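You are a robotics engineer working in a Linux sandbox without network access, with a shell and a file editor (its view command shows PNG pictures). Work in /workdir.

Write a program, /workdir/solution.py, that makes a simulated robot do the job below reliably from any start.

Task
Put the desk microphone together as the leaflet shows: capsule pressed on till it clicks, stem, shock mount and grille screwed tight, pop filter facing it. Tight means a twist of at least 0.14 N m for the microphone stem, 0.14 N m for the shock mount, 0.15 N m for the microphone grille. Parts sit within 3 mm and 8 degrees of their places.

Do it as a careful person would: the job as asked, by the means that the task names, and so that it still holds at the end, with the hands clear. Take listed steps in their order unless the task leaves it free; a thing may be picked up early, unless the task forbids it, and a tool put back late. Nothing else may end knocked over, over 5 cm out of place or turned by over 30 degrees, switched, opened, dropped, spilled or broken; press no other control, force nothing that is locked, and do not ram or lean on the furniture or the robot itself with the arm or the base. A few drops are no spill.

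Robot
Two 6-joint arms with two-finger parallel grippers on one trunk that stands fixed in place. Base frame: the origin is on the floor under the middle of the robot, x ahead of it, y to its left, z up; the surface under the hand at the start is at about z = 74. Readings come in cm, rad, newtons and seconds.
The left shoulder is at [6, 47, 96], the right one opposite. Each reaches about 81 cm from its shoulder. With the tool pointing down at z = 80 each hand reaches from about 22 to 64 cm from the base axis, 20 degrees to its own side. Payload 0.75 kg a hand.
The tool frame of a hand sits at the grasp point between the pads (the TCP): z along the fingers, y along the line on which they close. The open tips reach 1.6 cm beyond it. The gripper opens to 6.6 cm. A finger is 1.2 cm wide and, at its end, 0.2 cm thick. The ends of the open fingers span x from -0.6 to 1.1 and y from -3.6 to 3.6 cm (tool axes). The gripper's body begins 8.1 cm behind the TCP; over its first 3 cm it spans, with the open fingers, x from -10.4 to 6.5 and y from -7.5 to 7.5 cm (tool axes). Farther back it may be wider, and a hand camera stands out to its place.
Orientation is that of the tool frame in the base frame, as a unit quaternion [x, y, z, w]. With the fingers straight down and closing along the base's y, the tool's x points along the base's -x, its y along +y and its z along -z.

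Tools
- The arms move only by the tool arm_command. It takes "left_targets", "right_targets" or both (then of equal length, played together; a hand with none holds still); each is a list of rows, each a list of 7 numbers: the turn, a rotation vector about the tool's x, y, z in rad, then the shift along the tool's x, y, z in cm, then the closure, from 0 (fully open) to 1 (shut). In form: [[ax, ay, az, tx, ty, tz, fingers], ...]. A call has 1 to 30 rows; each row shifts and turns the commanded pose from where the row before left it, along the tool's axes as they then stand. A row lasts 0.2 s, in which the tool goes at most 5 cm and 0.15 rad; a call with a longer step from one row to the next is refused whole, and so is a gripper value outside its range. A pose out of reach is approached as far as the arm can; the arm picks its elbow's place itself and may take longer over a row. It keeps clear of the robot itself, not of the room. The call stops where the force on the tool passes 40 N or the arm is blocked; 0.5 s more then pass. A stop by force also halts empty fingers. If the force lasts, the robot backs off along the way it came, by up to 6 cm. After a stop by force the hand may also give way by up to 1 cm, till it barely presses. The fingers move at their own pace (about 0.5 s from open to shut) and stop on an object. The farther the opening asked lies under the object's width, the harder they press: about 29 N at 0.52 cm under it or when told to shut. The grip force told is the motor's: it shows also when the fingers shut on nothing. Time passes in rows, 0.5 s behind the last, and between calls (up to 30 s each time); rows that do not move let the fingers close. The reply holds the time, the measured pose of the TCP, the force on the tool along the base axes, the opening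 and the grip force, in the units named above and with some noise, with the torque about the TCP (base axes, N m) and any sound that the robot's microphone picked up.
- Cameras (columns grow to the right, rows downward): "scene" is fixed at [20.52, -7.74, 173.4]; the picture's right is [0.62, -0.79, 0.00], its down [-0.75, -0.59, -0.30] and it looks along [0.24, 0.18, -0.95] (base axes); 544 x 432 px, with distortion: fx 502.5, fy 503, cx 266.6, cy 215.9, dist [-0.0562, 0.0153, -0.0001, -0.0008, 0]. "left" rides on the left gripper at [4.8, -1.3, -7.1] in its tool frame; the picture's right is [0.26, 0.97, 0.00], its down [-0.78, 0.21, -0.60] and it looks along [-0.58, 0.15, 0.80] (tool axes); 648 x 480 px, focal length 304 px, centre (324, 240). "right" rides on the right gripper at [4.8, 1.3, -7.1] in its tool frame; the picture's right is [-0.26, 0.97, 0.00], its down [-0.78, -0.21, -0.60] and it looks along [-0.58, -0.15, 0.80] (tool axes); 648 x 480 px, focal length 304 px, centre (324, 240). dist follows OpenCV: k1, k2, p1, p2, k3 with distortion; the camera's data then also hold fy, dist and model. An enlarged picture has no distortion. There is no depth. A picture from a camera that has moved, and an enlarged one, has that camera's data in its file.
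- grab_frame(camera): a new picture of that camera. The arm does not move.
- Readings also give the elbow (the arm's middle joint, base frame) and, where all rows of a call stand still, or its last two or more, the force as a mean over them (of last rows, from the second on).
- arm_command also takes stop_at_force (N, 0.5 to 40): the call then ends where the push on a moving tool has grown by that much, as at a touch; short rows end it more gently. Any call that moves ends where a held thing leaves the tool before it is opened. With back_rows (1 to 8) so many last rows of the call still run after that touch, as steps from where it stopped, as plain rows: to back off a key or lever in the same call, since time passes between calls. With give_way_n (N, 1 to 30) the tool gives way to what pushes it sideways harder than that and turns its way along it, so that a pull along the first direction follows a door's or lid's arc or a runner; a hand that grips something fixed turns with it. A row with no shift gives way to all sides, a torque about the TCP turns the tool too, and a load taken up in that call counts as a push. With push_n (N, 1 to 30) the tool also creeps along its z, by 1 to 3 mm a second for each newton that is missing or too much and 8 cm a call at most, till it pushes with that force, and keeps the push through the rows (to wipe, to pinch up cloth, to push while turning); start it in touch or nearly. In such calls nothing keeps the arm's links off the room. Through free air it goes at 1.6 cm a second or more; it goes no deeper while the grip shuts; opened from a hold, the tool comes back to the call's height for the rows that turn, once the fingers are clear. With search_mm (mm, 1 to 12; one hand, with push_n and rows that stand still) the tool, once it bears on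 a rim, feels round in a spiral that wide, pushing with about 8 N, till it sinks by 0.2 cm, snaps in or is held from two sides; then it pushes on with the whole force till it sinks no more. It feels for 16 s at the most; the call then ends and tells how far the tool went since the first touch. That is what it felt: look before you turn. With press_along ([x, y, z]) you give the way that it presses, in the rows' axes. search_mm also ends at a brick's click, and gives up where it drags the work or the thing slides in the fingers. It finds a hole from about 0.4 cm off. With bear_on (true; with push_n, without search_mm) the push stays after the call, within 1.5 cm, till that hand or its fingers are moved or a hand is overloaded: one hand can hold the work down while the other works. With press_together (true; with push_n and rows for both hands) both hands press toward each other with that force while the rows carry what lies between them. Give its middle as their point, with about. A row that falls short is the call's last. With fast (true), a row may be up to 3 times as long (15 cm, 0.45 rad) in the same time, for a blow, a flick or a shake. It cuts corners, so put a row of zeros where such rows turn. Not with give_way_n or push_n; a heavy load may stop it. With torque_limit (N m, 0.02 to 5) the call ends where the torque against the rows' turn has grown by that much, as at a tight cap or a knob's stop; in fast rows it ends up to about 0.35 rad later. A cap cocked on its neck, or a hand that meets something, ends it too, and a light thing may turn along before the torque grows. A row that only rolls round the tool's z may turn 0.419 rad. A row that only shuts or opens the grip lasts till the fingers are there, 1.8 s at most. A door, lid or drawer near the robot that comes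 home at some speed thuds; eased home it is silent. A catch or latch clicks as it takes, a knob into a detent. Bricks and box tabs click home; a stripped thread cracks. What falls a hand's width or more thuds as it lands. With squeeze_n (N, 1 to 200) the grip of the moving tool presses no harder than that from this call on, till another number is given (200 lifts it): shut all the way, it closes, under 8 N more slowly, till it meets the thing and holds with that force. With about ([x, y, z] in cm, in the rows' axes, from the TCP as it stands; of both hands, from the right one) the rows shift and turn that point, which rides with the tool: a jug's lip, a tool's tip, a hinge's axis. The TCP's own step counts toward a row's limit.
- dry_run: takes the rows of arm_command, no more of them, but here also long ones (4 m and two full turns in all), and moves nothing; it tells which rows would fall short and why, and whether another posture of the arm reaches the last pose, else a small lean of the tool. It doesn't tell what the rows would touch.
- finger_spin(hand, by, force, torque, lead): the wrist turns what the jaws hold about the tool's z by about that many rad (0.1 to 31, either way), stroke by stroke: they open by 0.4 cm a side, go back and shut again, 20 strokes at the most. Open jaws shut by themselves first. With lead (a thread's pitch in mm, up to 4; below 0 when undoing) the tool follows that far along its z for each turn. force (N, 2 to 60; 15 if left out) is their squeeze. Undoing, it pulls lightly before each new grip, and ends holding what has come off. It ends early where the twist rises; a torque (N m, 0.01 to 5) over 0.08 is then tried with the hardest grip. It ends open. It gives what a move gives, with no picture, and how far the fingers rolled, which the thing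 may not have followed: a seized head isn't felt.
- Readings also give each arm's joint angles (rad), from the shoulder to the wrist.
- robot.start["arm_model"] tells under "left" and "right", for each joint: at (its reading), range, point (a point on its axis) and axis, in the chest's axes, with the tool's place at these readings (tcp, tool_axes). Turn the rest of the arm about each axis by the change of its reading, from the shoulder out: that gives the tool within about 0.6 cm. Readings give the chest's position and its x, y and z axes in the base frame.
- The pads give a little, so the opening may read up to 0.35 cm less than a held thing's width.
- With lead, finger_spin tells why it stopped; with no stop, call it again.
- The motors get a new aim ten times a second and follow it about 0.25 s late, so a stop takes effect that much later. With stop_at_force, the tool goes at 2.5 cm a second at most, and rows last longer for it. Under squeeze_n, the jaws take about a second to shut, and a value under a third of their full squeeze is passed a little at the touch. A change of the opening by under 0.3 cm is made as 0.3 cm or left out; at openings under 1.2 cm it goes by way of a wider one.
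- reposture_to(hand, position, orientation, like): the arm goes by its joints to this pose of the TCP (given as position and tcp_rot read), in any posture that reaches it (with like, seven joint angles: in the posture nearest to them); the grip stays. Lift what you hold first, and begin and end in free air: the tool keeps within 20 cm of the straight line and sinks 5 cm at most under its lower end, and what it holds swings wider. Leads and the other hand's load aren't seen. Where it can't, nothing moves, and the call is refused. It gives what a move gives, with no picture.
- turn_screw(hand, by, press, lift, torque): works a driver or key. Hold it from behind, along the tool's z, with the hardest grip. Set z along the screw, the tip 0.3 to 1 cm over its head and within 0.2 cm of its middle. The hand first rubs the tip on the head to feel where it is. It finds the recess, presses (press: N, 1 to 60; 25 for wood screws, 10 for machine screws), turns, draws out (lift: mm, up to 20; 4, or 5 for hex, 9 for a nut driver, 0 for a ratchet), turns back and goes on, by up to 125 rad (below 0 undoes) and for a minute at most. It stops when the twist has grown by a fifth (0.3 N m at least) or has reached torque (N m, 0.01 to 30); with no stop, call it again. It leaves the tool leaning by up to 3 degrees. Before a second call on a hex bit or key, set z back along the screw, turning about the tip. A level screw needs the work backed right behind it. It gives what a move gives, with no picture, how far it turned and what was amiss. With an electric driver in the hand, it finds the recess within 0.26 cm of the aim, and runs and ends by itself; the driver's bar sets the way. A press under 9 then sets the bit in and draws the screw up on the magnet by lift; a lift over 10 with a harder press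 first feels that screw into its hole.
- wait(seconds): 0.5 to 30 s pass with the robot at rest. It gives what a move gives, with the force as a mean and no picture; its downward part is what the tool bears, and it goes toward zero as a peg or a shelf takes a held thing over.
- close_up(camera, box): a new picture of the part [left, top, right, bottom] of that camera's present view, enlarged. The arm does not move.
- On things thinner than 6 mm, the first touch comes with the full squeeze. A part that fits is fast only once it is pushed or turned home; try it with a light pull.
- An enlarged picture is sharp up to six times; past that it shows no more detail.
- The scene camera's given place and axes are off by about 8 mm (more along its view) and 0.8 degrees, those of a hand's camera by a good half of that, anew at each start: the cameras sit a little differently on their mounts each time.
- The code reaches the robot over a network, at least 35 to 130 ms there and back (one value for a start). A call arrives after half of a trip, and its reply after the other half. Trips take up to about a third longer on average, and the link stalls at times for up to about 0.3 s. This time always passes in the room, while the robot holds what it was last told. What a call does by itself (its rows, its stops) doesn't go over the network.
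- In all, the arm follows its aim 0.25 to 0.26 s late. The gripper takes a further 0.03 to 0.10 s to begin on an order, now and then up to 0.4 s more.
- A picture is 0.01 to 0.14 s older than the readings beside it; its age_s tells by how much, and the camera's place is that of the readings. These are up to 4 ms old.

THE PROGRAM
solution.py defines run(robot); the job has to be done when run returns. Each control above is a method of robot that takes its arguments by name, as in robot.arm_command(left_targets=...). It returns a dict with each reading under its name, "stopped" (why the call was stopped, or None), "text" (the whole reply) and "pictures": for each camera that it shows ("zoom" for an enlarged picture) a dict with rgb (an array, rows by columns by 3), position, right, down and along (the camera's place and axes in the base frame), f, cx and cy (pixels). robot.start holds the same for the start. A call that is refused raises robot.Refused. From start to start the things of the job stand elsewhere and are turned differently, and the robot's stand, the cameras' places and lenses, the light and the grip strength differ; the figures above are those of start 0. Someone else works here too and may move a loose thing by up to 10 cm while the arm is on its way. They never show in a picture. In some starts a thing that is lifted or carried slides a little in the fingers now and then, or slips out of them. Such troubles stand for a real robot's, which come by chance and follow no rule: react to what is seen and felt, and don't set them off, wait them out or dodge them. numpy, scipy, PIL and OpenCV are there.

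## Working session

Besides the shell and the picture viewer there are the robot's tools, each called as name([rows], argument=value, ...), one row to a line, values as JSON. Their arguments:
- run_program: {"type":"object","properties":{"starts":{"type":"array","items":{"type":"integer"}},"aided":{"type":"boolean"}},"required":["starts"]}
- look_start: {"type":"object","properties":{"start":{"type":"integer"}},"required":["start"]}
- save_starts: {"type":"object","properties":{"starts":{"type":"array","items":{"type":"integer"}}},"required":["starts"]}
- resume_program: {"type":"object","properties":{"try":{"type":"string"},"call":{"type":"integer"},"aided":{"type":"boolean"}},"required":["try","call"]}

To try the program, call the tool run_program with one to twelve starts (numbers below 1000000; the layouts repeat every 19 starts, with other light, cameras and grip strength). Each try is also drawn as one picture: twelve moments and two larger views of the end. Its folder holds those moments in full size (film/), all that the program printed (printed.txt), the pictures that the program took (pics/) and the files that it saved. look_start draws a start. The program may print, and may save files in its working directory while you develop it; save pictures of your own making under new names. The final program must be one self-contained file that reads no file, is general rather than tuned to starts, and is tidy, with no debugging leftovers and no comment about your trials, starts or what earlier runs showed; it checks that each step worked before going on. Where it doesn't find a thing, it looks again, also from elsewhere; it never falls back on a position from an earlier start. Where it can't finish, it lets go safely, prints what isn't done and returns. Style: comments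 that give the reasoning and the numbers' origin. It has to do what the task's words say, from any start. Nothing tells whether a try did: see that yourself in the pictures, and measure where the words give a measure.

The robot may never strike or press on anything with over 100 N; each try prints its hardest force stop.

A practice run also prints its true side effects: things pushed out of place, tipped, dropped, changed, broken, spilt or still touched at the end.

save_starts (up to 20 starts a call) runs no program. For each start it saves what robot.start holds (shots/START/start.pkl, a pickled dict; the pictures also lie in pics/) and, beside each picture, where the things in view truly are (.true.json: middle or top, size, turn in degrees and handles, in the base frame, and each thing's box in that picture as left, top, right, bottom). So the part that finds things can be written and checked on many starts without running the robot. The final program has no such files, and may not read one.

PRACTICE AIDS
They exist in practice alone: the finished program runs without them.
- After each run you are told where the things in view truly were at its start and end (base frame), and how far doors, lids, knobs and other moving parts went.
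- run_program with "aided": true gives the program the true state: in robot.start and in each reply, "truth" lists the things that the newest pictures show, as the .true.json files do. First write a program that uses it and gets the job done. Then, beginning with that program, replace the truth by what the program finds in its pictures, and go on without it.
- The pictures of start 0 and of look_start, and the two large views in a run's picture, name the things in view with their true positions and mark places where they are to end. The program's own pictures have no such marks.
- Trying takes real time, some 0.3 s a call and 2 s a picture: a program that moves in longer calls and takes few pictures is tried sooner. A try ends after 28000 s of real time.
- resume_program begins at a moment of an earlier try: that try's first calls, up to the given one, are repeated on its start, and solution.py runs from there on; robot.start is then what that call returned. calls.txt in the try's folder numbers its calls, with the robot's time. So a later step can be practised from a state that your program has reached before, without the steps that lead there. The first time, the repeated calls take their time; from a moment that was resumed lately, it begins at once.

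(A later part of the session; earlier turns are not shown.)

```bash
cd /workdir; cat src/f_plan.py
```

```text
# ---------------------------------------------------------------- choosing grips and places

# What each part goes on, how high its underside is over that one's at first touch and when home, and how far
# it may stand over its home until it is screwed or pressed.
Seat = collections.namedtuple("Seat", "support rim home rise")
SEATS = {"stem": Seat("base", 3.2, 2.2, 0.55), "mount": Seat("stem", 4.6, 3.7, 0.5),
         "body": Seat("mount", 4.4, 1.65, 0), "capsule": Seat("body", 9.15, 8.45, 0.3),
         "grille": Seat("body", 8.4, 7.85, 0.3), "foam": Seat("grille", 4.4, 0.2, 3.2),
         "post": Seat("base", 2.8, 1.3, 0), "filter": Seat("post", 11.7, 10.2, 0)}
# Where a part is carried: the height over its underside and its width there. The base is slid by its stud.
GRIPS = {"base": (3.45, 0.7), "stem": (2.6, 1.8), "mount": (3.2, 5.4), "body": (6.3, 4.1), "capsule": (1.5, 2.0),
         "grille": (2.6, 4.1), "foam": (3.0, 5.6), "post": (9.4, 1.2), "filter": (9.0, 0.7)}
# The same near the foot, for a part that lies or stands on its head.
LOW_GRIPS = {"stem": (0.7, 2.6), "mount": (2.5, 5.4), "capsule": (0.4, 2.0), "filter": (1.1, 1.7)}
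# The same for turning the screwed parts, whose axis must then be the tool's: the TCP's height when they are home.
TWISTS = {"stem": (2.2, 2.6), "mount": (3.9, 5.4), "grille": (2.8, 4.1)}
PAD = np.array([0.5, 0, 0.6])  # the middle of the pads, in the tool frame
TWIST_AXIS = 0.3 * X  # the pads end 0.25 cm beside the roll axis, so a screw is held a little farther in
TURNS = {"base": 1, "post": 4, "filter": 2}  # how many turns about its axis leave a part alike; round ones get 36
SAFE = 39  # from this x on, a part that falls is unlikely to roll over the table's edge, 20 cm away
STROKE = 2.2  # the roll joint turns screws between minus and plus this angle

Grasp = collections.namedtuple("Grasp", "tool width cost")  # the tool's pose in the part's frame
Way = collections.namedtuple("Way", "cost arm grasp pose key")  # an arm's hold on a part at a pose


def grasps(name):
    """The fingers close across the part's axis and lean along it. Steep leans serve for a part that lies;
    a thin one is then taken with the very tips, which must stay off the table. The tips also reach farthest."""
    headings = range(0, {"base": 360, "post": 90}.get(name, 1), 15)
    most = 50 if name == "base" else 150
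    found = []
    for heading, lean in itertools.product(headings, range(-most, most + 1, 10)):
        thin = name in ("stem", "capsule", "post") and abs(lean) > 30
        backs = (0, 0.45, 0.85) if thin else (0, 0.85) if lean == 50 else (0,)
        low = lean > 60 if name == "stem" else abs(lean) > 100 and name in ("mount", "capsule")
        for (height, width), back in itertools.product([GRIPS[name]] + ([LOW_GRIPS[name]] if low else []), backs):
            centre = UP * height + STUD * (name == "base")
            tool = shift(centre) @ hand_pose(heading * DEG, lean * DEG) @ shift(-PAD - UP * back)
            found.append(Grasp(tool, width, 5 * back + (heading > 0 and name == "post") / 2))
    if name == "filter":  # when it lies, its disc is flat on the table and the foot is all there is to take
        height, width = LOW_GRIPS[name]
        for lean, back in itertools.product(range(40, 141, 10), (0.45, 0.85)):
            tool = shift(UP * height) @ hand_pose(90 * DEG, lean * DEG) @ shift(-PAD - UP * back)
            found.append(Grasp(tool, width, 1 + 5 * back))
    return found


GRASPS = {name: grasps(name) for name in GRIPS}


def opening(width):
    return min(width + 1.6, OPEN)


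def seat(name, poses):
    """The part's pose when home, upright over the top of its support."""
    support, rim, home, _ = SEATS[name]
    axis = {"stem": STUD, "post": PEG}.get(name, 0)
    top = apply(poses[support], axis + UP * rim)
    return shift(top + UP * (home - rim)) @ turn(UP * bearing(poses["base" if name in ROUND else support][:2, 0]))


def assembled(base, before=None):
    """The poses of the parts that are on the base when the turn of that part comes, or at the end."""
    poses = {"base": base}
    for name in itertools.takewhile(lambda name: name != before, ORDER):
        poses[name] = seat(name, poses)
    return poses


BUILT = assembled(np.eye(4))


def twisting_pose(arm, name, part, roll):
    """The hand upright over a screwed part, with its roll joint at that angle."""
    centre = apply(part, UP * TWISTS[name][0])
    return placed(hand_pose(arm.heading(centre) - roll), centre) @ shift(-TWIST_AXIS)


def effort(arm, T):
    """Upright hands with the camera on the near side, and joints far from their ends, are the most exact."""
    twist, bend, roll = np.moveaxis(arm.chain.angles(T), -1, 0)[3:]
    terms = [np.arccos(np.clip(-T[..., 2, 2], -1, 1)) / 0.8, twist / 1.2, roll / 2.5,
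             np.maximum(0, 6 - arm.chain.spare(T)) / 3, np.maximum(0, 0.6 - bend) / 0.25]
    return np.square(terms).sum(0) + np.maximum(0, 2 * T[..., 2, 0])


def crowding(arm, T, gap, points):
    """The cost of the hand's least clearance as it comes in to T: none from 2.5 cm on, endless under 0.8."""
    least = 2.5
    for back in (0, 3, 7):
        pose = arm.chain.backed(T, back)
        least = min(least, arm.clearance(arm.chain.angles(pose), gap, points) if arm.chain.reaches(pose, 0.3) else 0)
        if least < 0.8:
            return np.inf
    return (2.5 - least) ** 2


class Holds:
    """The ways to hold a part at a pose among these points, and to lift it straight from there.

    Their efforts are known at once, for each arm, grasp and turn about the part's axis; the dearer
    clearance is worked out only for those that come into question.
    """

    def __init__(self, arms, name, pose, points, lift=2.5, setbacks=np.zeros((1, 1))):
        self.arms, self.grasps, self.known = arms, GRASPS[name], {}
        self.points = points[(norm(points - pose[:3, 3]) < 28) | (points[:, 2] > TABLE + 12)]
        pose = shift(UP * max(0, TABLE + 0.07 - apply(pose, CORNERS[name])[:, 2].min())) @ pose  # if seen too low
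        count = TURNS.get(name, 36)
        self.variants = np.array([pose @ turn(UP * 2 * np.pi * k / count) for k in range(count)])
        tools = self.variants @ np.array([[grasp.tool] for grasp in self.grasps])
        # The hand points down, and closes level or, on a part that lies, nearly so.
        slant = abs(tools[..., 2, 1])
        fitting = (tools[..., 2, 2] < -0.45) & (slant < 0.55)
        self.efforts = np.full((2, *fitting.shape), np.inf)
        for efforts, arm in zip(self.efforts, arms):
            T = tools[fitting]
            possible = arm.chain.reaches(T) & (arm.chain.spare(shift(lift * UP) @ T) > 0.3)
            efforts[fitting] = np.where(possible, effort(arm, T), np.inf)
        self.efforts += 5 * slant + [[grasp.cost] for grasp in self.grasps] + setbacks[..., None]

    def way(self, key):
        """The cheapest way for one arm and grasp."""
            arm, grasp, efforts = self.arms[key[0]], self.grasps[key[1]], self.efforts[key]
            best = Way(np.inf, arm, grasp, None, key)
            for k in np.argsort(efforts):
                if efforts[k] >= best.cost:
                    break
                cost = efforts[k] + crowding(arm, self.variants[k] @ grasp.tool, opening(grasp.width), self.points)
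                if cost < best.cost:
                    best = Way(cost, arm, grasp, self.variants[k], key)
            self.known[key] = best


def cheapest(*holds, limit=np.inf):
    """The least joint cost under limit (or else inf), and the ways, of holds that share arm and grasp."""
    bounds, best = sum(one.efforts.min(-1) for one in holds), (np.inf, *[None] * len(holds))
    for key in sorted(np.ndindex(bounds.shape), key=bounds.item):
        if bounds[key] >= min(limit, best[0]):
            break
        if holds[0].way(key).cost < np.inf:
            ways = [one.way(key) for one in holds]
            if sum(way.cost for way in ways) < min(limit, best[0]):
                best = (sum(way.cost for way in ways), *ways)
    return best


class Planner(Cell):
    """Chooses which hand takes a part and how, where the microphone is built, and where parts wait."""

    def __init__(self, robot):
        super().__init__(robot)
        self.spot = None  # where the stud is to be
        # Extra costs, by arm and grasp, of holds that have failed in taking a part, and in seating it.
        self.missed, self.misled = ({name: np.zeros((2, len(GRASPS[name]))) for name in GRASPS} for _ in range(2))

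    @contextlib.contextmanager
    def blaming(self, setbacks, name, way):
        """After trouble, this hold and those like it count dearer, so that it isn't simply repeated."""
        try:
            yield
        except Trouble:
            setbacks[name][way.key[0], [grasp.tool[:3, 2] @ way.grasp.tool[:3, 2] > 0.95 for grasp in GRASPS[name]]] += 3
            raise

    @property
    def site(self):
        """The base's pose when it has been slid to the spot."""
        return shift((self.spot - apply(self.poses["base"], STUD)) * [1, 1, 0]) @ self.poses["base"]

    def cloud(self, poses, without=()):
        return np.concatenate([self.others] + [apply(T, SKIN[name]) for name, T in poses.items() if name not in without])

    def holds(self, name, pose=None, poses=None):
        """The holds on the part where it is, or at that pose, with the others where they are, or at poses."""
        points = self.cloud(poses or self.poses, [name])
        if pose is None:
            return Holds(self.arms, name, self.poses[name], points, setbacks=self.missed[name])
        return Holds(self.arms, name, pose, points)

    def seatings(self, name, poses):
        """The holds in which the part can be seated."""
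        lift = SEATS[name].rim - SEATS[name].home + 1.5
        return Holds(self.arms, name, seat(name, poses), self.cloud(poses, [name]), lift, self.misled[name])

    def steadying(self, poses):
        """The cost and the tool pose of the left hand's hold on the body: level, between mount and grille."""
        centre, points, options = poses["body"][:3, 3] + 5.3 * UP, self.cloud(poses, ROUND[:5]), []
        for aside in np.arange(-40, 41, 10) * DEG:
            T = placed(hand_pose(self.left.heading(centre) + aside, 88 * DEG), centre) @ shift(-0.4 * X)
            options.append((effort(self.left, T) / 10 + crowding(self.left, T, OPEN, points), T))
        return min(options, key=lambda option: option[0])

    def hindrance(self, site):
        """A function that tells how far points lie outside the base's lane and the hands' room round the stud."""
        base, stud = self.poses["base"], apply(site, STUD)
        rim = apply(base, SKIN["base"][SKIN["base"][:, 2] < 0.3])[:, :2]
        lane = KDTree(np.linspace(rim, rim + (site - base)[:2, 3], 20).reshape(-1, 2))
        return lambda points: np.minimum(lane.query(points[:, :2])[0] - 1.8, norm((points - stud)[:, :2]) - 9)

    def in_the_way(self, site):
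        outside = self.hindrance(site)
        return [name for name in ROUND
                if name not in self.built and outside(apply(self.poses[name], SKIN[name])).min() < 0]

    def choose_site(self):
        """The right hand must stand upright over the grille with room to turn, the left reach the body from
        the side, and the post and filter come straight from their board. Few parts should have to be moved."""
        base, sites = self.poses["base"], []
        racked = {name: self.poses[name] for name in RACKED if name in self.poses and name not in self.built}
        fixed = self.cloud(racked)
        tolls = {name: 1 if cheapest(self.holds(name))[0] < np.inf else 6 for name in ROUND if name not in self.built}
        for spot in [apply(base, STUD), *grid(np.arange(31, 50, 2), np.arange(-24, 7, 2))]:
            site = shift((spot - apply(base, STUD)) * [1, 1, 0]) @ base
            spare = self.right.chain.spare(twisting_pose(self.right, "grille", assembled(site)["grille"], 0))
            way = norm(site[:3, 3] - base[:3, 3])
            if spare > 2.5 and self.hindrance(site)(fixed[fixed[:, 2] < TABLE + 4]).min(initial=1) > 0:
                risks = (max(0, 7 - spare) / 3) ** 2 + max(0, SAFE - spot[0]) / 3
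                sites.append((sum(map(tolls.get, self.in_the_way(site))) + way / 15 + risks, site))
        picks = {name: Holds(self.arms, name, racked[name], self.cloud(racked, [name, "post"]))
                 for name in racked.keys() - {"board"}}
        best = (np.inf, None)
        for cost, site in sorted(sites, key=lambda one: one[0]):
            if cost + 2 > best[0]:  # the holds cost this much at the least
                break
            poses = assembled(site)
            if "grille" not in self.fast:
                twists = [twisting_pose(self.right, "stem", poses["stem"], roll) for roll in np.linspace(-1, 1, 9) * STROKE]
                cost += 2 * max(crowding(self.right, T, OPEN, fixed) for T in twists) + self.steadying(poses | racked)[0]
            for name, holds in picks.items():
                if cost < best[0]:
                    seatings = self.seatings(name, assembled(site, name))
                    cost += min(cheapest(holds, seatings, limit=20)[0], cheapest(seatings)[0] + 20)
            best = min(best, (cost, site), key=lambda one: one[0])
        if best[1] is None:
            raise Trouble("there is no room to build the microphone")
        self.spot = apply(best[1], STUD)

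    def leg(self, handle):
        """A hold on that part of the microphone and how far it can slide it toward the site, the farther the better."""
        holds, points = self.holds(handle), self.obstacles(without=self.built)
        way = (self.site - self.poses["base"])[:3, 3]
        steps, best = np.linspace(0, way, int(norm(way) / 3) + 2), (np.inf, None, None)
        for key in sorted(np.ndindex(holds.efforts.shape[:2]), key=holds.efforts.min(-1).item):
            if holds.efforts[key].min() + 3 >= best[0]:
                break
            worst, arm, grasp, pose, _ = pick = holds.way(key)
            for k, step in enumerate(steps[1:] if worst < np.inf else [], 1):
                T = shift(step) @ pose @ grasp.tool
                worst = max(worst, effort(arm, T) + crowding(arm, T, opening(grasp.width), points))
                if worst + 3 >= best[0]:
                    break
                best = min(best, ((worst + 3) * (len(steps) - 1) / k, pick, step), key=lambda one: one[0])
        if best[1] is None:
            raise Trouble("no hand can slide the base")
        return best[1:]

    def onward(self, name):
        """The poses of all parts when this one's turn comes."""
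        return self.poses | assembled(self.site, name)

    def carriage(self, name, pose=None):
        """The cost, the pick and the put of taking the part to its seat in one hold, when its turn comes."""
        later = self.onward(name)
        return cheapest(self.holds(name, pose, later), self.seatings(name, later))

    def obstructor(self, name, movable):
        """Of these parts, the one most in the way of an arm that is to take this one, and points on that arm."""
        _, way = cheapest(self.holds(name, None, {other: T for other, T in self.poses.items() if other not in movable}))
        if not way or not movable:
            return None, ()
        q = way.arm.chain.angles(way.arm.chain.backed(way.pose @ way.grasp.tool, 1))
        rooms = {other: way.arm.distances(q, OPEN, apply(self.poses[other], SKIN[other])).min() for other in movable}
        nearest = min(rooms, key=rooms.get)
        return (nearest, way.arm.skin(q)) if rooms[nearest] < 4 else (None, ())

    def spots(self, name, near, avoid=()):
        """Free spots for the part: near that place, with room round them, off the points to avoid, and about
        48 cm from a shoulder, where that hand can lean any way."""
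        spots = grid(np.arange(29, 57, 3), np.arange(-35, 30, 3)) + UP * TABLE
        room = KDTree(np.vstack([self.cloud(self.poses, [name]), *avoid])[:, :2]).query(spots[:, :2])[0]
        room = np.minimum(room - 2.5, self.hindrance(self.site)(spots)) - RADIUS[name]
        reach = np.min([abs(norm((spots - arm.chain.shoulder)[:, :2]) - 48) for arm in self.arms], 0)
        risks = np.maximum(0, 5 - room) / 2 + np.maximum(0, SAFE - spots[:, 0]) / 10
        order = np.argsort(norm(spots - near) / 20 + reach / 6 + risks)
        return spots[order[room[order] > 0.5]]

    def staging(self, name, avoid):
        """A pick and a put that stand the part on a free spot, or else lay it there so that it can be stood up."""
        picks, later, spots = self.holds(name), self.onward(name), self.spots(name, self.poses[name][:3, 3], avoid)
        seatings, best = self.seatings(name, later), (np.inf, None, None)
        for rank, spot in enumerate(spots[:80:2]):
            pose = resting(name, spot)
            cost, pick, put = cheapest(picks, self.holds(name, pose), limit=best[0] - rank / 4)
            if cost < np.inf:
                cost += rank / 4 + min(30, cheapest(self.holds(name, pose, later), seatings, limit=30)[0])
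                best = min(best, (cost, pick, put), key=lambda one: one[0])
        for spot in spots[:20:2] if best[1] is None else []:
            standing = self.holds(name, resting(name, spot))
            for heading in np.arange(0, 360, 15) * DEG:
                lying = self.holds(name, resting(name, spot, heading, LYING[name]))
                cost, pick, put = cheapest(picks, lying, limit=best[0])
                if cost < np.inf:
                    cost += cheapest(lying, standing, limit=best[0] - cost)[0]
                    best = min(best, (cost, pick, put), key=lambda one: one[0])
        return best[1:]
```

```bash
cd /workdir; cat src/e_cell.py
```

```text
# ---------------------------------------------------------------- the work place

ORDER = ("stem", "mount", "body", "capsule", "grille", "foam", "post", "filter")  # as in the leaflet
LYING = {name: 90 * DEG for name in ORDER} | {"stem": 100 * DEG, "filter": 93 * DEG}  # the tilt of a part on its side
PROPPED = {"mount": 54 * DEG, "filter": 58 * DEG}  # these also rest on the edges of their foot and their cup or disc
CELLS = grid(np.arange(20, 84), np.arange(-46, 47)) + UP * TABLE


def stances(name, fallen):
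    """The headings and tilts in which to look for a part. The stem is laid out lying, the others standing."""
    standing = [(heading, 0) for heading in np.arange(0, 360, 360 if name in ROUND else 8) * DEG]
    if name not in ORDER or not (fallen or name == "stem"):
        return standing
    tilts = [LYING[name]] + ([PROPPED[name]] if name in PROPPED else [])
    lying = list(itertools.product(np.arange(0, 360, 12) * DEG, tilts))
    return standing + lying + [(0, np.pi)] * (name in CUPS)


class Cell:
    """What is known of the work place, how it is found out, and how a hand gets about in it."""

    def __init__(self, robot):
        self.robot = robot
        self.left, self.right = self.arms = Arm(robot, "left"), Arm(robot, "right")
        self.first_view = robot.start["pictures"]["scene"]
        self.scene = camera_pose(self.first_view)  # the scene camera's pose, corrected once the hands have seen the base
        self.poses = {}  # of the parts that are not in a hand
        self.built, self.fast = ["base"], ["base"]  # the parts that are on their seats, and those that are home
        self.refuted = []  # parts and poses at which a hand has not found them
        self.convincing = 0.4  # the likeness asked of a part seen from close by; most have over 0.5
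        self.doubt = 0.03, 1.5  # how far the table may seem tilted (rad) and raised in a picture, until the calibration
        self.at_first = None  # the scene camera's picture before anything was touched, and the parts' pixels in it
        # Points on all else that stands on the table. Until that is mapped, the hands stay 15 cm up
        # and short of the far edge, where the leaflet stands.
        self.others = CELLS[::3] + UP * np.where(CELLS[::3, :1] > 65, 27, 15)
        self.homes = {arm: self.home(arm) for arm in self.arms}

    # ---- getting about

    def obstacles(self, arm=None, without=()):
        points = [apply(T, SKIN[name]) for name, T in self.poses.items() if name not in without]
        points += [other.skin(other.q) for other in self.arms if arm and other is not arm]
        return np.concatenate([self.others, *points])

    def home(self, arm):
        """Folded up by the shoulder, swung to where the arm hides least of the table from the scene camera."""
        q = arm.chain.angles(placed(hand_pose(0), arm.chain.shoulder + [22, 0, 8]))
        rays = np.linspace(DESK[::5], self.scene[:3, 3], 30)
        swung = [q + np.eye(6)[0] * angle * DEG for angle in (0, 25, -25, 50, -50, 75, -75)]
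        return min(swung, key=lambda q: (arm.distances(q, OPEN, rays.reshape(-1, 3)) < 3).reshape(30, -1).any(0).sum())

    def route(self, arm, goal):
        """The lowest way to these joint angles that keeps 2.5 cm from everything, or as much as its ends do.

        Only a short way is direct; others pass at least 11 cm up, over any loose part that has been moved unseen.
        """
        points, start, routes = self.obstacles(arm), arm.q, []
        least = 12.6 + (GRIPS[arm.load][0] if arm.load else 0)
        options = sorted(itertools.product(least + np.array([0, 4, 8, 13, 19]), (0, 8, 18)), key=sum)
        short = norm((arm.chain.tool(goal) - arm.pose)[:2, 3]) < 5
        for height, inward in [(0, 0)] * int(short) + options:
            vias = []
            for q in (start, goal):
                T = arm.chain.tool(q)
                T[2, 3] = max(T[2, 3], TABLE + height)
                via = arm.chain.angles(arm.chain.within(T, 0.5 + inward))
                vias.append(via if via[4] > 0.25 and abs(via - q)[3:].max() < 0.8 else np.r_[via[:3], q[3:]])
            path = arm.arc([start, *vias, goal] if height else [start, goal])
            room = np.array([arm.clearance(q, arm.gap, points) for q in [start] + path])
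            rows = np.arange(len(room))
            wanted = np.minimum(2.5, np.minimum(room[0] + 0.25 * rows, room[-1] + 0.25 * rows[::-1]) - 0.3)
            routes.append(((room - wanted).min(), path))
            if routes[-1][0] >= 0:
                break
        margin, path = max(routes, key=lambda route: route[0])
        if margin < -1.8:
            raise Trouble(f"no free way for the {arm.side} hand")
        return path

    def travel(self, arm, goal):
        """Go to these joint angles, round whatever is known."""
        for _ in range(3):
            if abs(arm.q - goal).max() < 0.01 or not arm.follow(self.route(arm, goal)):
                return
            if arm.load and arm.read("finger_gap") < 0.3:
                break
        raise Trouble(f"the {arm.side} hand was stopped on its way")

    def use(self, arm):
        """Get the other arm out of the way."""
        for other in self.arms:
            if other is not arm and abs(other.q - self.homes[other]).max() > 0.1:
                self.travel(other, self.homes[other])

    def view(self, arm, target, aside=0, lean=30, roll=0, distance=32):
        """A picture of the target from the free viewpoint nearest to the one asked for (degrees, cm), if any."""
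        asked, points = np.array([aside, lean, distance]), self.obstacles(arm)
        options = itertools.product((-25, -12, 0, 12, 25), range(10, 61, 5), (26, 29, 32, 36, 40))
        for aside, lean, distance in sorted(options, key=lambda option: norm((option - asked) / [25, 15, 8])):
            T = arm.viewpoint(target, aside * DEG, lean * DEG, roll * DEG, distance)
            q = arm.chain.angles(T)
            sight = np.linspace(target - 2 * X, apply(T, arm.mount[:3, 3]), 20)
            if (arm.chain.reaches(T, 2.5) and abs(q[3]) < 1.3 and arm.clearance(q, OPEN, points) > 3
                    and BENCH.distance(sight).min() > 0):
                self.travel(arm, q)
                return [arm.look()]
        return []

    # ---- finding things

    def overview(self):
        """One sharp picture of the work area, pieced together from enlargements of the scene camera's view."""
        self.use(None)
        whole = Picture(self.first_view, camera_pose(self.first_view))
        zoom = 11 / whole.scale(DESK.mean(0))  # 11 px per cm shows the smallest part 23 px wide
        area = CELLS[CELLS[:, 0] < 80][::7] - 4 * X
        pixels = whole.project(np.r_[area, area + UP * 8])
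        pixels = pixels[whole.inside(pixels)]
        low, tile = pixels.min(0), whole.size / zoom
        size = (np.ptp(pixels, axis=0) * zoom).astype(int)
        centre = (whole.centre - low) * zoom
        canvas = np.full((size[1], size[0], 3), 128, np.uint8)
        for index in np.unique((pixels - low) // (0.9 * tile), axis=0):
            corner = np.clip(low + (0.9 * index - 0.05) * tile, 0, whole.size - tile)
            piece = self.robot.close_up(camera="scene", box=[int(v) for v in (*corner, *(corner + tile))])["pictures"]["zoom"]
            k = whole.focal * zoom / piece["f"]
            cv2.warpAffine(piece["rgb"], np.c_[np.eye(2) * k, centre - k * np.array([piece["cx"], piece["cy"]])],
                           tuple(size.tolist()), canvas, borderMode=cv2.BORDER_TRANSPARENT)
        picture = Picture(dict(rgb=canvas, f=whole.focal * zoom, cx=centre[0], cy=centre[1]), self.scene)
        if self.at_first:
            earlier, parts = self.at_first
            picture.scenery = cv2.dilate(picture.changes(earlier) | parts, None, iterations=3) == 0
        return picture

    def sweep(self, aside=0):
        """Pictures of the whole table from the hands."""
        pictures = []
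        for arm, spots in ((self.left, ((34, 16), (48, 16), (62, 16), (52, 0))),
                           (self.right, ((34, -2), (34, -18), (48, -18), (62, -18)))):
            self.use(arm)
            for spot in spots:
                pictures += self.view(arm, np.r_[spot, TABLE], aside)
        return pictures

    def look(self, arm):
        """A picture from the hand, with the other hand as a thing in the way."""
        other = self.left if arm is self.right else self.right
        return arm.look().behind(other.pieces() + [(solid, other.pose) for solid in GRIPPER])

    def pieces(self, without=()):
        return [(solid, T) for name, T in self.poses.items() if name not in without for solid in SHAPES[name]]

    def racked(self, name):
        return name in RACKED and self.poses[name][2, 3] > TABLE + 0.6 and self.poses[name][2, 2] > 0.9

    def on_table(self, name):
        """Whether the part is loose on the table, the base's plate or the board, and not on a peg or a seat."""
        return (name in ORDER and name in self.poses and name not in self.built and not self.racked(name)
                and apply(self.poses[name], CORNERS[name])[:, 2].min() < TABLE + 1.8)

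    def refute(self, name, reason):
        self.refuted.append((name, self.poses[name]))
        raise Trouble(reason)

    def is_refuted(self, name, T):
        return any(other == name and norm(middle(name, P) - middle(name, T)) < 1.5 and P[:3, 2] @ T[:3, 2] > 0.9
                   for other, P in self.refuted)

    def lifted(self, name, T):
        """A pose on the table, raised onto the base's plate or the board if the part's middle is over one."""
        point = middle(name, T) * [1, 1, 0] + UP * (TABLE + 0.5)
        over = any(solid in PLATES and solid.distance(apply(inverse(P), point)) < 0 for solid, P in self.pieces([name]))
        return shift(1.15 * UP * over) @ T

    def candidates(self, name, picture, stances):
        """Poses at which the part may be, anywhere in the picture, in any of these stances.

        The picture is searched in tiles of 4 degrees, within which the outline hardly changes.
        """
        known = picture.mask([piece for piece in self.pieces() if piece[0] not in PLATES] + picture.blockers)
        room = distance_transform_edt(picture.bare | picture.scenery | (cv2.dilate(known, None, iterations=4) > 0))
        tile, matches, poses = picture.focal / 14, [], []
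        for pixel in grid(*(np.arange(tile / 2, size, tile) for size in picture.size))[:, :2]:
            spot = picture.onto(pixel, TABLE + HEIGHT[name] / 3)
            if picture.lookup(room, pixel) < 0.7 * tile and 16 < spot[0] < 78 and abs(spot[1]) < 46:
                matches += [best_match(picture, name, resting(name, spot, *stance), 0.7 * tile / picture.scale(spot))
                            for stance in stances]
        for _, T in sorted(matches, key=lambda match: -match[0]):
            if len(poses) < 30 and all(norm(difference(T, other) * [3, 3, 3, 1, 1, 1]) > 1.5 for other in poses):
                poses.append(T)
        picture = picture.behind(self.pieces())
        found = [refined(picture, name, best_match(picture, name, self.lifted(name, T), 1)[1], *self.doubt)
                 for T in poses]
        return [fit.pose for _, fit in sorted(found, key=lambda one: -one[0])[:5]]

    def judge(self, name, guess, pictures):
        """The mean likeness in the three best of the nearest pictures that show the place, and the best pose."""
        centre, found = middle(name, guess), []
        if centre[0] > 75 or abs(centre[1]) > 46 or self.is_refuted(name, guess):
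            return 0, guess
        radius = 1.3 + 2 * self.doubt[1]
        for picture in sorted(pictures, key=lambda picture: -picture.scale(centre)):
            picture = picture.behind(self.pieces([name]))
            if len(found) < 6 and picture.shows(name, guess):
                found.append(refined(picture, name, best_match(picture, name, guess, radius)[1], *self.doubt))
        found = sorted(found, key=lambda one: -one[0])[:3]
        if not found:
            return 0, guess
        # A part that has been moved can't be where the scene camera has seen something else all along.
        scene, pose = pictures[0], found[0][1].pose
        stale = scene.lookup(scene.scenery, scene.project(apply(pose, SKIN[name]))).mean()
        return np.mean([score for score, _ in found]) * (1 - 0.4 * stale), pose

    def identify(self, names, pictures, fallen=False):
        """Search one picture after the other for these parts; all pictures judge what is found."""
        for picture in pictures:
            found = [(*self.judge(name, T, pictures), name) for name in names if name not in self.poses
                     for T in self.candidates(name, picture, stances(name, fallen))]
            for score, T, name in sorted(found, key=lambda one: -one[0]):
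                apart = all(solid in PLATES or solid.distance(apply(inverse(P), middle(name, T))) > 0.3
                            for solid, P in self.pieces())
                # A standing part scores 0.55 and more. A fallen one may score less, but is then examined anyway.
                if score > (0.25 if fallen and name in ORDER else 0.45) and apart and name not in self.poses:
                    self.poses[name] = T

    def examine(self, name):
        """Find from three sides how a part lies, which may be any way, or that it isn't there."""
        guess = self.poses[name]
        place = middle(name, guess)
        arm = min(self.arms, key=lambda arm: abs(norm((place - arm.chain.shoulder)[:2]) - 55))
        self.use(arm)
        pictures = [picture.behind(self.pieces([name])) for aside, lean in ((-25, 50), (0, 15), (25, 50))
                    for picture in self.view(arm, place, aside, lean, distance=26)]
        pictures = [picture for picture in pictures if picture.shows(name, guess)]
        if not pictures:
            if self.is_refuted(name, guess):
                del self.poses[name]
            return

        def promise(T):
            return sum(evidence(picture, name, refined(picture, name, best_match(picture, name, T, 1.5)[1], 0.05)[1])
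                       for picture in pictures)

        guesses = sorted((self.lifted(name, resting(name, place, *stance)) for stance in stances(name, True)), key=promise)
        fits = [best_fit(pictures, SHAPES[name], T, [0.1, 0.1, 0.15, 0.5, 0.5, 0.4], shift(middle(name, T)))
                for T in [guess] + guesses[-4:]]
        self.poses[name] = max(fits, key=lambda fit: sum(evidence(picture, name, fit) for picture in pictures)).pose
        if np.mean([refined(picture, name, self.poses[name])[0] for picture in pictures]) < self.convincing:
            self.refuted += [(name, guess), (name, self.poses.pop(name))]

    def outside_parts(self, points):
        """Which points lie more than 1.5 cm beside every known part, seen from above."""
        skins = np.concatenate([apply(T, SKIN[name]) for name, T in self.poses.items()])
        return KDTree(skins[:, :2]).query(points[:, :2])[0] > 1.5

    def chart(self, pictures):
        """Map what else stands about: a cell holds something up to where a picture sees the table through it."""
        voxels = CELLS[:, None] + UP * np.arange(0.5, 28)[:, None]
        free, taken = np.zeros((2, *voxels.shape[:2]))
        for picture in pictures:
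            known = picture.mask(self.pieces() + picture.blockers) > 0
            pixels, scale = picture.project(voxels), picture.scale(voxels)
            inside = picture.inside(pixels)
            free += inside & (picture.lookup(distance_transform_edt(picture.bare & ~known), pixels) > 0.5 * scale)
            taken += (inside & ~picture.lookup(picture.bare, pixels)
                      & (picture.lookup(distance_transform_edt(~known), pixels) > scale))
        solid = np.cumprod(free <= 0.1 * taken, 1) > 0
        solid &= (solid & (taken > 0))[:, :3].any(1)[:, None]
        solid &= self.outside_parts(CELLS)[:, None]
        # What has other things behind it is carved too little; nothing stands free that is much taller than wide.
        solid = solid.reshape(64, 93, -1)
        solid &= np.arange(28) < 4.5 + 3.5 * distance_transform_edt(solid[..., 0])[..., None]
        self.others = voxels[(solid & ~binary_erosion(solid, border_value=1)).reshape(free.shape)]
```

```bash
cd /workdir; for d in runs/07[015]_*; do echo $d $(awk '/INSERT grille/{f=1;printf " | %s %s:",$5,$6} /let go|trouble/{f=0} f&&/outlook/{printf " o%s",$5} f&&/tap/{for(i=1;i<=NF;i++) if($i=="F") printf " t%s",$(i-1)}' $d/log.txt | cut -c1-900); done
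```

```text
runs/070_start42 | r lean10: o0.0 o0.0 t-0.05] t-0.35]
runs/070_start43 | r lean30: o0.0 o0.0 t-0.04] t-0.34]
runs/070_start44 | l lean10: o0.0 o0.0 t0.02] t-0.29]
runs/070_start45 | r lean20: o0.0 o0.0 t] t-0.39]
runs/070_start46 | l lean20: o0.0 o0.0 t-0.02] t-0.33]
runs/070_start48 | r lean10: o0.0 o0.0 t-0.01] t-0.35]
runs/071_start49
runs/071_start50
runs/071_start51 | r lean30: o0.0 o0.0 t-0.05] t-0.35]
runs/071_start52 | l lean20: o0.0 o0.0 t-0.07] t-0.06] t0.34] t-0.39]
runs/071_start53 | r lean-20: o5.0 | r lean-60: o0.0 | r lean30: o2.5
runs/071_start54
runs/075_start55 | r lean50: o3.0 o3.0 t-0.07] t-0.09] t-0.37]
runs/075_start56
runs/075_start57 | l lean20: o0.0 o0.0 t-0.13] t-0.44]
runs/075_start58 | l lean60: o3.9 o3.9 t0.89] t0.78] o5.8 o3.9 t0.96] t0.83] o5.8 o3.9 t0.99] t0.85] o5.8 o3.9 t0.99] t0.86] | r lean30: o5.0 o2.5 t0.57] t0.74] o5.0 o5.0 t0.68] t] o5.0 o5.0 t0.69] t0.88] o5.0 o5.0 t0.71] t0.92] | r lean30: o5.0 o5.0 t0.71] t0.95] o5.0 o5.0 t0.75] t0.99] o5.0 o5.0 t0.73] t0.94] o5.0 o5.0 t0.75] t0.93] | r lean-30: o6.0 o6.0 t] t0.95] o6.0 o6.0 t0.85] t0.93] o6.0 o6.0 t0.88] t0.91] o6.0 o6.0 t0.92] t0.93] | r lean50: o7.8 o10.3 t-1.23] o10.3 o10.3 t] o10.3 o10.3 t-1.21] o10.3 o10.3 t-1.26] | r lean-50: o3.0 o3.0 t1.22] t0.94] o0.0 o0.0 t1.06] t-1.39] o0.0 o3.0 t] o3.0 o3.0 t-1.24] | l lean-30: o2.6 o4.9 t0.03] t-0.29]
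runs/075_start59 | r lean30: o3.9 o2.5 t1.84] t-0.07] t-0.05] t-0.41]
runs/075_start60 | r lean0: o0.0 o0.0 t-0.02] t]
```

```bash
cd /workdir; cat src/i_job.py
```

```text
# ---------------------------------------------------------------- the job

class Job(Fitter):
    """The steps in their order, and what is done when one fails."""

    explored = False

    def calibrate(self):
        """Look at the base from ten sides and rolls with each hand; returns those pictures, truly placed.

        Only its stud and peg tell the base's ends apart, and from afar these may have been hidden.
        """
        calibration = self.calibration = Calibration(self.arms, levelled("base", self.poses["base"]))
        shots, ends, votes = [], (np.eye(4), turn(UP * np.pi)), np.zeros(2)
        for arm in self.arms:
            self.use(arm)
            pictures, count = [], 0
            for k, roll in enumerate((0, 70, 140, 100, 30, -40, -110, -140, -70, 0)):
                view = (0, 25, -25)[k % 3], (20, 45)[k % 2], roll, (26, 32, 32, 26)[k % 4]
                for picture in self.view(arm, calibration.base()[:3, 3], *view):
                    span = 0.24 if count == 0 else 0.12 if count < 4 else 0.04  # the aim gets surer with each view
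                    guess = sighted(picture, SHAPES["base"], calibration.base(), span)
                    fits = [Fit([picture], SHAPES["base"], guess @ end, [0.15] * 3 + [3] * 3, 0.7) for end in ends]
                    fit, end = max(zip(fits, ends), key=lambda one: one[0].quality)
                    pictures.append(picture)
                    shots.append((arm, arm.q - arm.errors[:6], picture))
                    if fit.quality > 0.5:
                        calibration.add_base(arm, picture, fit.pose @ end, fit.information)
                        votes += [fit.quality for fit in fits]
                        count += 1
            if count < 6:
                raise Trouble(f"the {arm.side} hand doesn't see the base well enough")
            calibration.add_fingers(arm, pictures)
        for arm, q, picture in shots:
            T = arm.chain.tool(q + arm.errors[:6])
            picture.pose, picture.blockers = T @ arm.on_mount(arm.errors), finger_pieces(T, OPEN)
        self.poses["base"] = calibration.base() @ ends[votes.argmax()]
        return [picture for _, _, picture in shots]

    def search(self, names, pictures):
        """Find those of these parts that are missing, from more and more sides. They may have fallen over."""
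        for aside in (None, None, 25, -25):
            missing = [name for name in names if name not in self.poses]
            if missing and aside:
                pictures[1:1] = self.sweep(aside)
            self.identify(missing, pictures[:9], fallen=True)
            for name in missing:
                if self.on_table(name):
                    self.missed[name][:] = 0
                    self.examine(name)

    def unpack_rack(self):
        if "rack" in self.poses:
            rack = self.poses.pop("rack")
            self.poses |= {name: rack @ T for name, T in RACKED.items()}

    def require(self, names):
        for name in names:
            if name not in self.poses:
                self.refuted.clear()  # a look that failed may have been wrong, or too strict
                self.convincing = max(0.25, self.convincing - 0.05)
                raise Trouble(f"the {name} is nowhere to be seen")

    def explore(self):
        """Find the base, calibrate the arms on it, then find the other parts and map what else stands about."""
        self.poses, before = {}, self.overview()
        self.search(["base"], [before])
        self.require(["base"])
        pictures, scene, base = self.calibrate(), self.overview(), self.poses["base"]
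        # The scene camera is given to 0.8 degrees and 0.8 cm, and worse along its view.
        seen = best_fit([scene], SHAPES["base"], base, [0.014] * 3 + [0.8, 0.8, 1.5], scene.pose).pose
        if scene.changes(before)[scene.mask([(SHAPES["base"][0], seen)]) > 0].mean() > 0.06:
            raise Trouble("the base has been moved during the calibration")
        self.scene = scene.pose = base @ inverse(seen) @ scene.pose
        self.doubt = 0.01, 0.17
        pictures = [scene] + self.sweep() + pictures
        self.identify(["rack", *ROUND], pictures)
        self.unpack_rack()
        self.search(["board", *ORDER], pictures)
        self.chart(pictures)
        self.at_first = scene, scene.mask(self.pieces())
        self.explored = True

    def is_there(self, picture, name):
        """An empty seat has edges much like the part's. So the part counts as there only if the microphone's
        outline lies more on edges, and less off them, with the part than without it."""
        picture, base, scores = picture.behind(self.pieces(self.built + [name])), self.poses["base"], []
        for names in (self.built, self.built + [name]):
            solids = [solid.moved(inverse(base) @ self.poses[other]) for other in names for solid in SHAPES[other]]
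            fit = Fit([picture], solids, base, [0.003] * 3 + [0.05] * 3, 0.1)
            scores.append((fit.quality - 0.5) * fit.length)
        return scores[1] > scores[0] + 1

    def check_seat(self, name):
        """Look from the side whether the part is on its seat, askew on it, or not there."""
        for arm, aside in ((self.right, -25), (self.left, 0), (self.right, 25)):
            self.use(arm)
            home = self.poses[name] = seat(name, self.poses)
            pictures = self.view(arm, middle(name, home), aside, 45, distance=26)
            del self.poses[name]
            for picture in pictures:
                seated = False
                with contextlib.suppress(Trouble):
                    seated = self.inspect(picture, name)
                if name in self.poses and self.is_there(picture, name):
                    self.built += [name] * seated
                    return
                self.poses.pop(name, None)

    def survey(self):
        """Check on every part, and search for those that are not where they were."""
        pictures = [self.overview()] + self.sweep()
        for name in [name for name in self.poses if name not in self.built[1:]]:
            score, pose = self.judge(name, self.poses[name], pictures)
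            doubtful = score < 0.3 or norm(middle(name, pose) - middle(name, self.poses[name])) > 1.2
            if self.on_table(name) and (doubtful or name == self.touched):  # it may have toppled on the spot
                self.examine(name)
            elif doubtful:
                del self.poses[name]
        self.poses = {name: T for name, T in self.poses.items() if name not in self.built[1:]}
        self.search(["base"], pictures)
        self.require(["base"])
        while self.fast[-1] in ("body", "foam", "post", "filter"):  # these only rest on their seats
            self.fast.pop()
        self.built = self.fast.copy()
        self.poses |= {name: self.poses["base"] @ BUILT[name] for name in self.built}
        for name in ORDER[len(self.fast) - 1:]:
            if name in self.carried and SEATS[name].support in self.built and not self.on_table(name):
                self.check_seat(name)
        self.identify(["board" if RACKED.keys() & self.poses.keys() else "rack"], pictures)
        self.unpack_rack()
        self.search(ORDER, pictures)
        self.others = self.others[self.outside_parts(self.others)]

    def prepare(self, name):
        """Have the microphone where the hands can do this step, and the part where one hold takes it to its seat."""
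        if (self.spot is None or norm((self.site - self.poses["base"])[:2, 3]) > 3
                or name not in self.built and cheapest(self.seatings(name, self.onward(name)))[0] == np.inf):
            self.choose_site()
            self.arrange([])
            self.slide()
            self.arrange([])
        if name not in self.built and self.carriage(name)[0] >= 10:
            self.arrange([name])

    def work(self):
        self.require(ORDER)
        for name in ORDER[len(self.fast) - 1:]:
            for _ in range(4):
                with contextlib.suppress(Askew):  # then the part is simply taken off and put on again
                    if name == "foam" and name not in self.built and not self.on_table(name):
                        self.straighten(name)
                    self.prepare(name)
                    if name not in self.built:
                        _, pick, put = self.carriage(name)
                        self.take(name, pick)
                        with self.blaming(self.misled, name, put):
                            self.insert(name, put)
                    self.fasten(name)
                    break
                self.recover()
            else:
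                raise Trouble(f"the {name} doesn't sit straight")
        self.use(None)

    def unload(self, arm):
        """Set the load down on a free spot, in whatever stance the present hold allows, or else where it is."""
        name = arm.load
        spots = self.spots(name, arm.pose[:3, 3])
        ways = (self.holds(name, resting(name, spot, *stance)).way(arm.way.key)
                for some in (spots[:12], spots[12::3]) for stance in stances(name, True)[::3] for spot in some)
        try:
            self.put(next(way for way in ways if way.cost < np.inf))
        except (Trouble, StopIteration):
            if arm.load and arm.read("finger_gap") > 0.3:
                arm.lower(arm.pose, arm.pose[2, 3] - TABLE)

    def recover(self):
        """Get both hands empty and clear, whatever they were doing."""
        for arm in reversed(self.arms):
            if arm.load and arm.read("finger_gap") > 0.3:
                self.unload(arm)
            if abs(arm.q - self.homes[arm]).max() > 0.1:
                self.let_go(arm, opening(arm.read("finger_gap")))
        self.use(None)
        for arm in self.arms:
            arm.fingers(OPEN)

    def persist(self):
        """After any trouble, let go, look at everything again and go on from what is found."""
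        for attempt in range(20):
            try:
                if attempt:
                    self.recover()
                if not self.explored:
                    self.explore()
                elif attempt:
                    self.survey()
                return self.work()
            except Exception as trouble:  # also a refused call, or a picture in which nothing can be fitted
                print(f"Looking again: {trouble}.")
            self.recover()
        print("Not done:", ", ".join(name for name in ORDER if name not in self.fast) or "taking the hands away")


def run(robot):
    Job(robot).persist()
```

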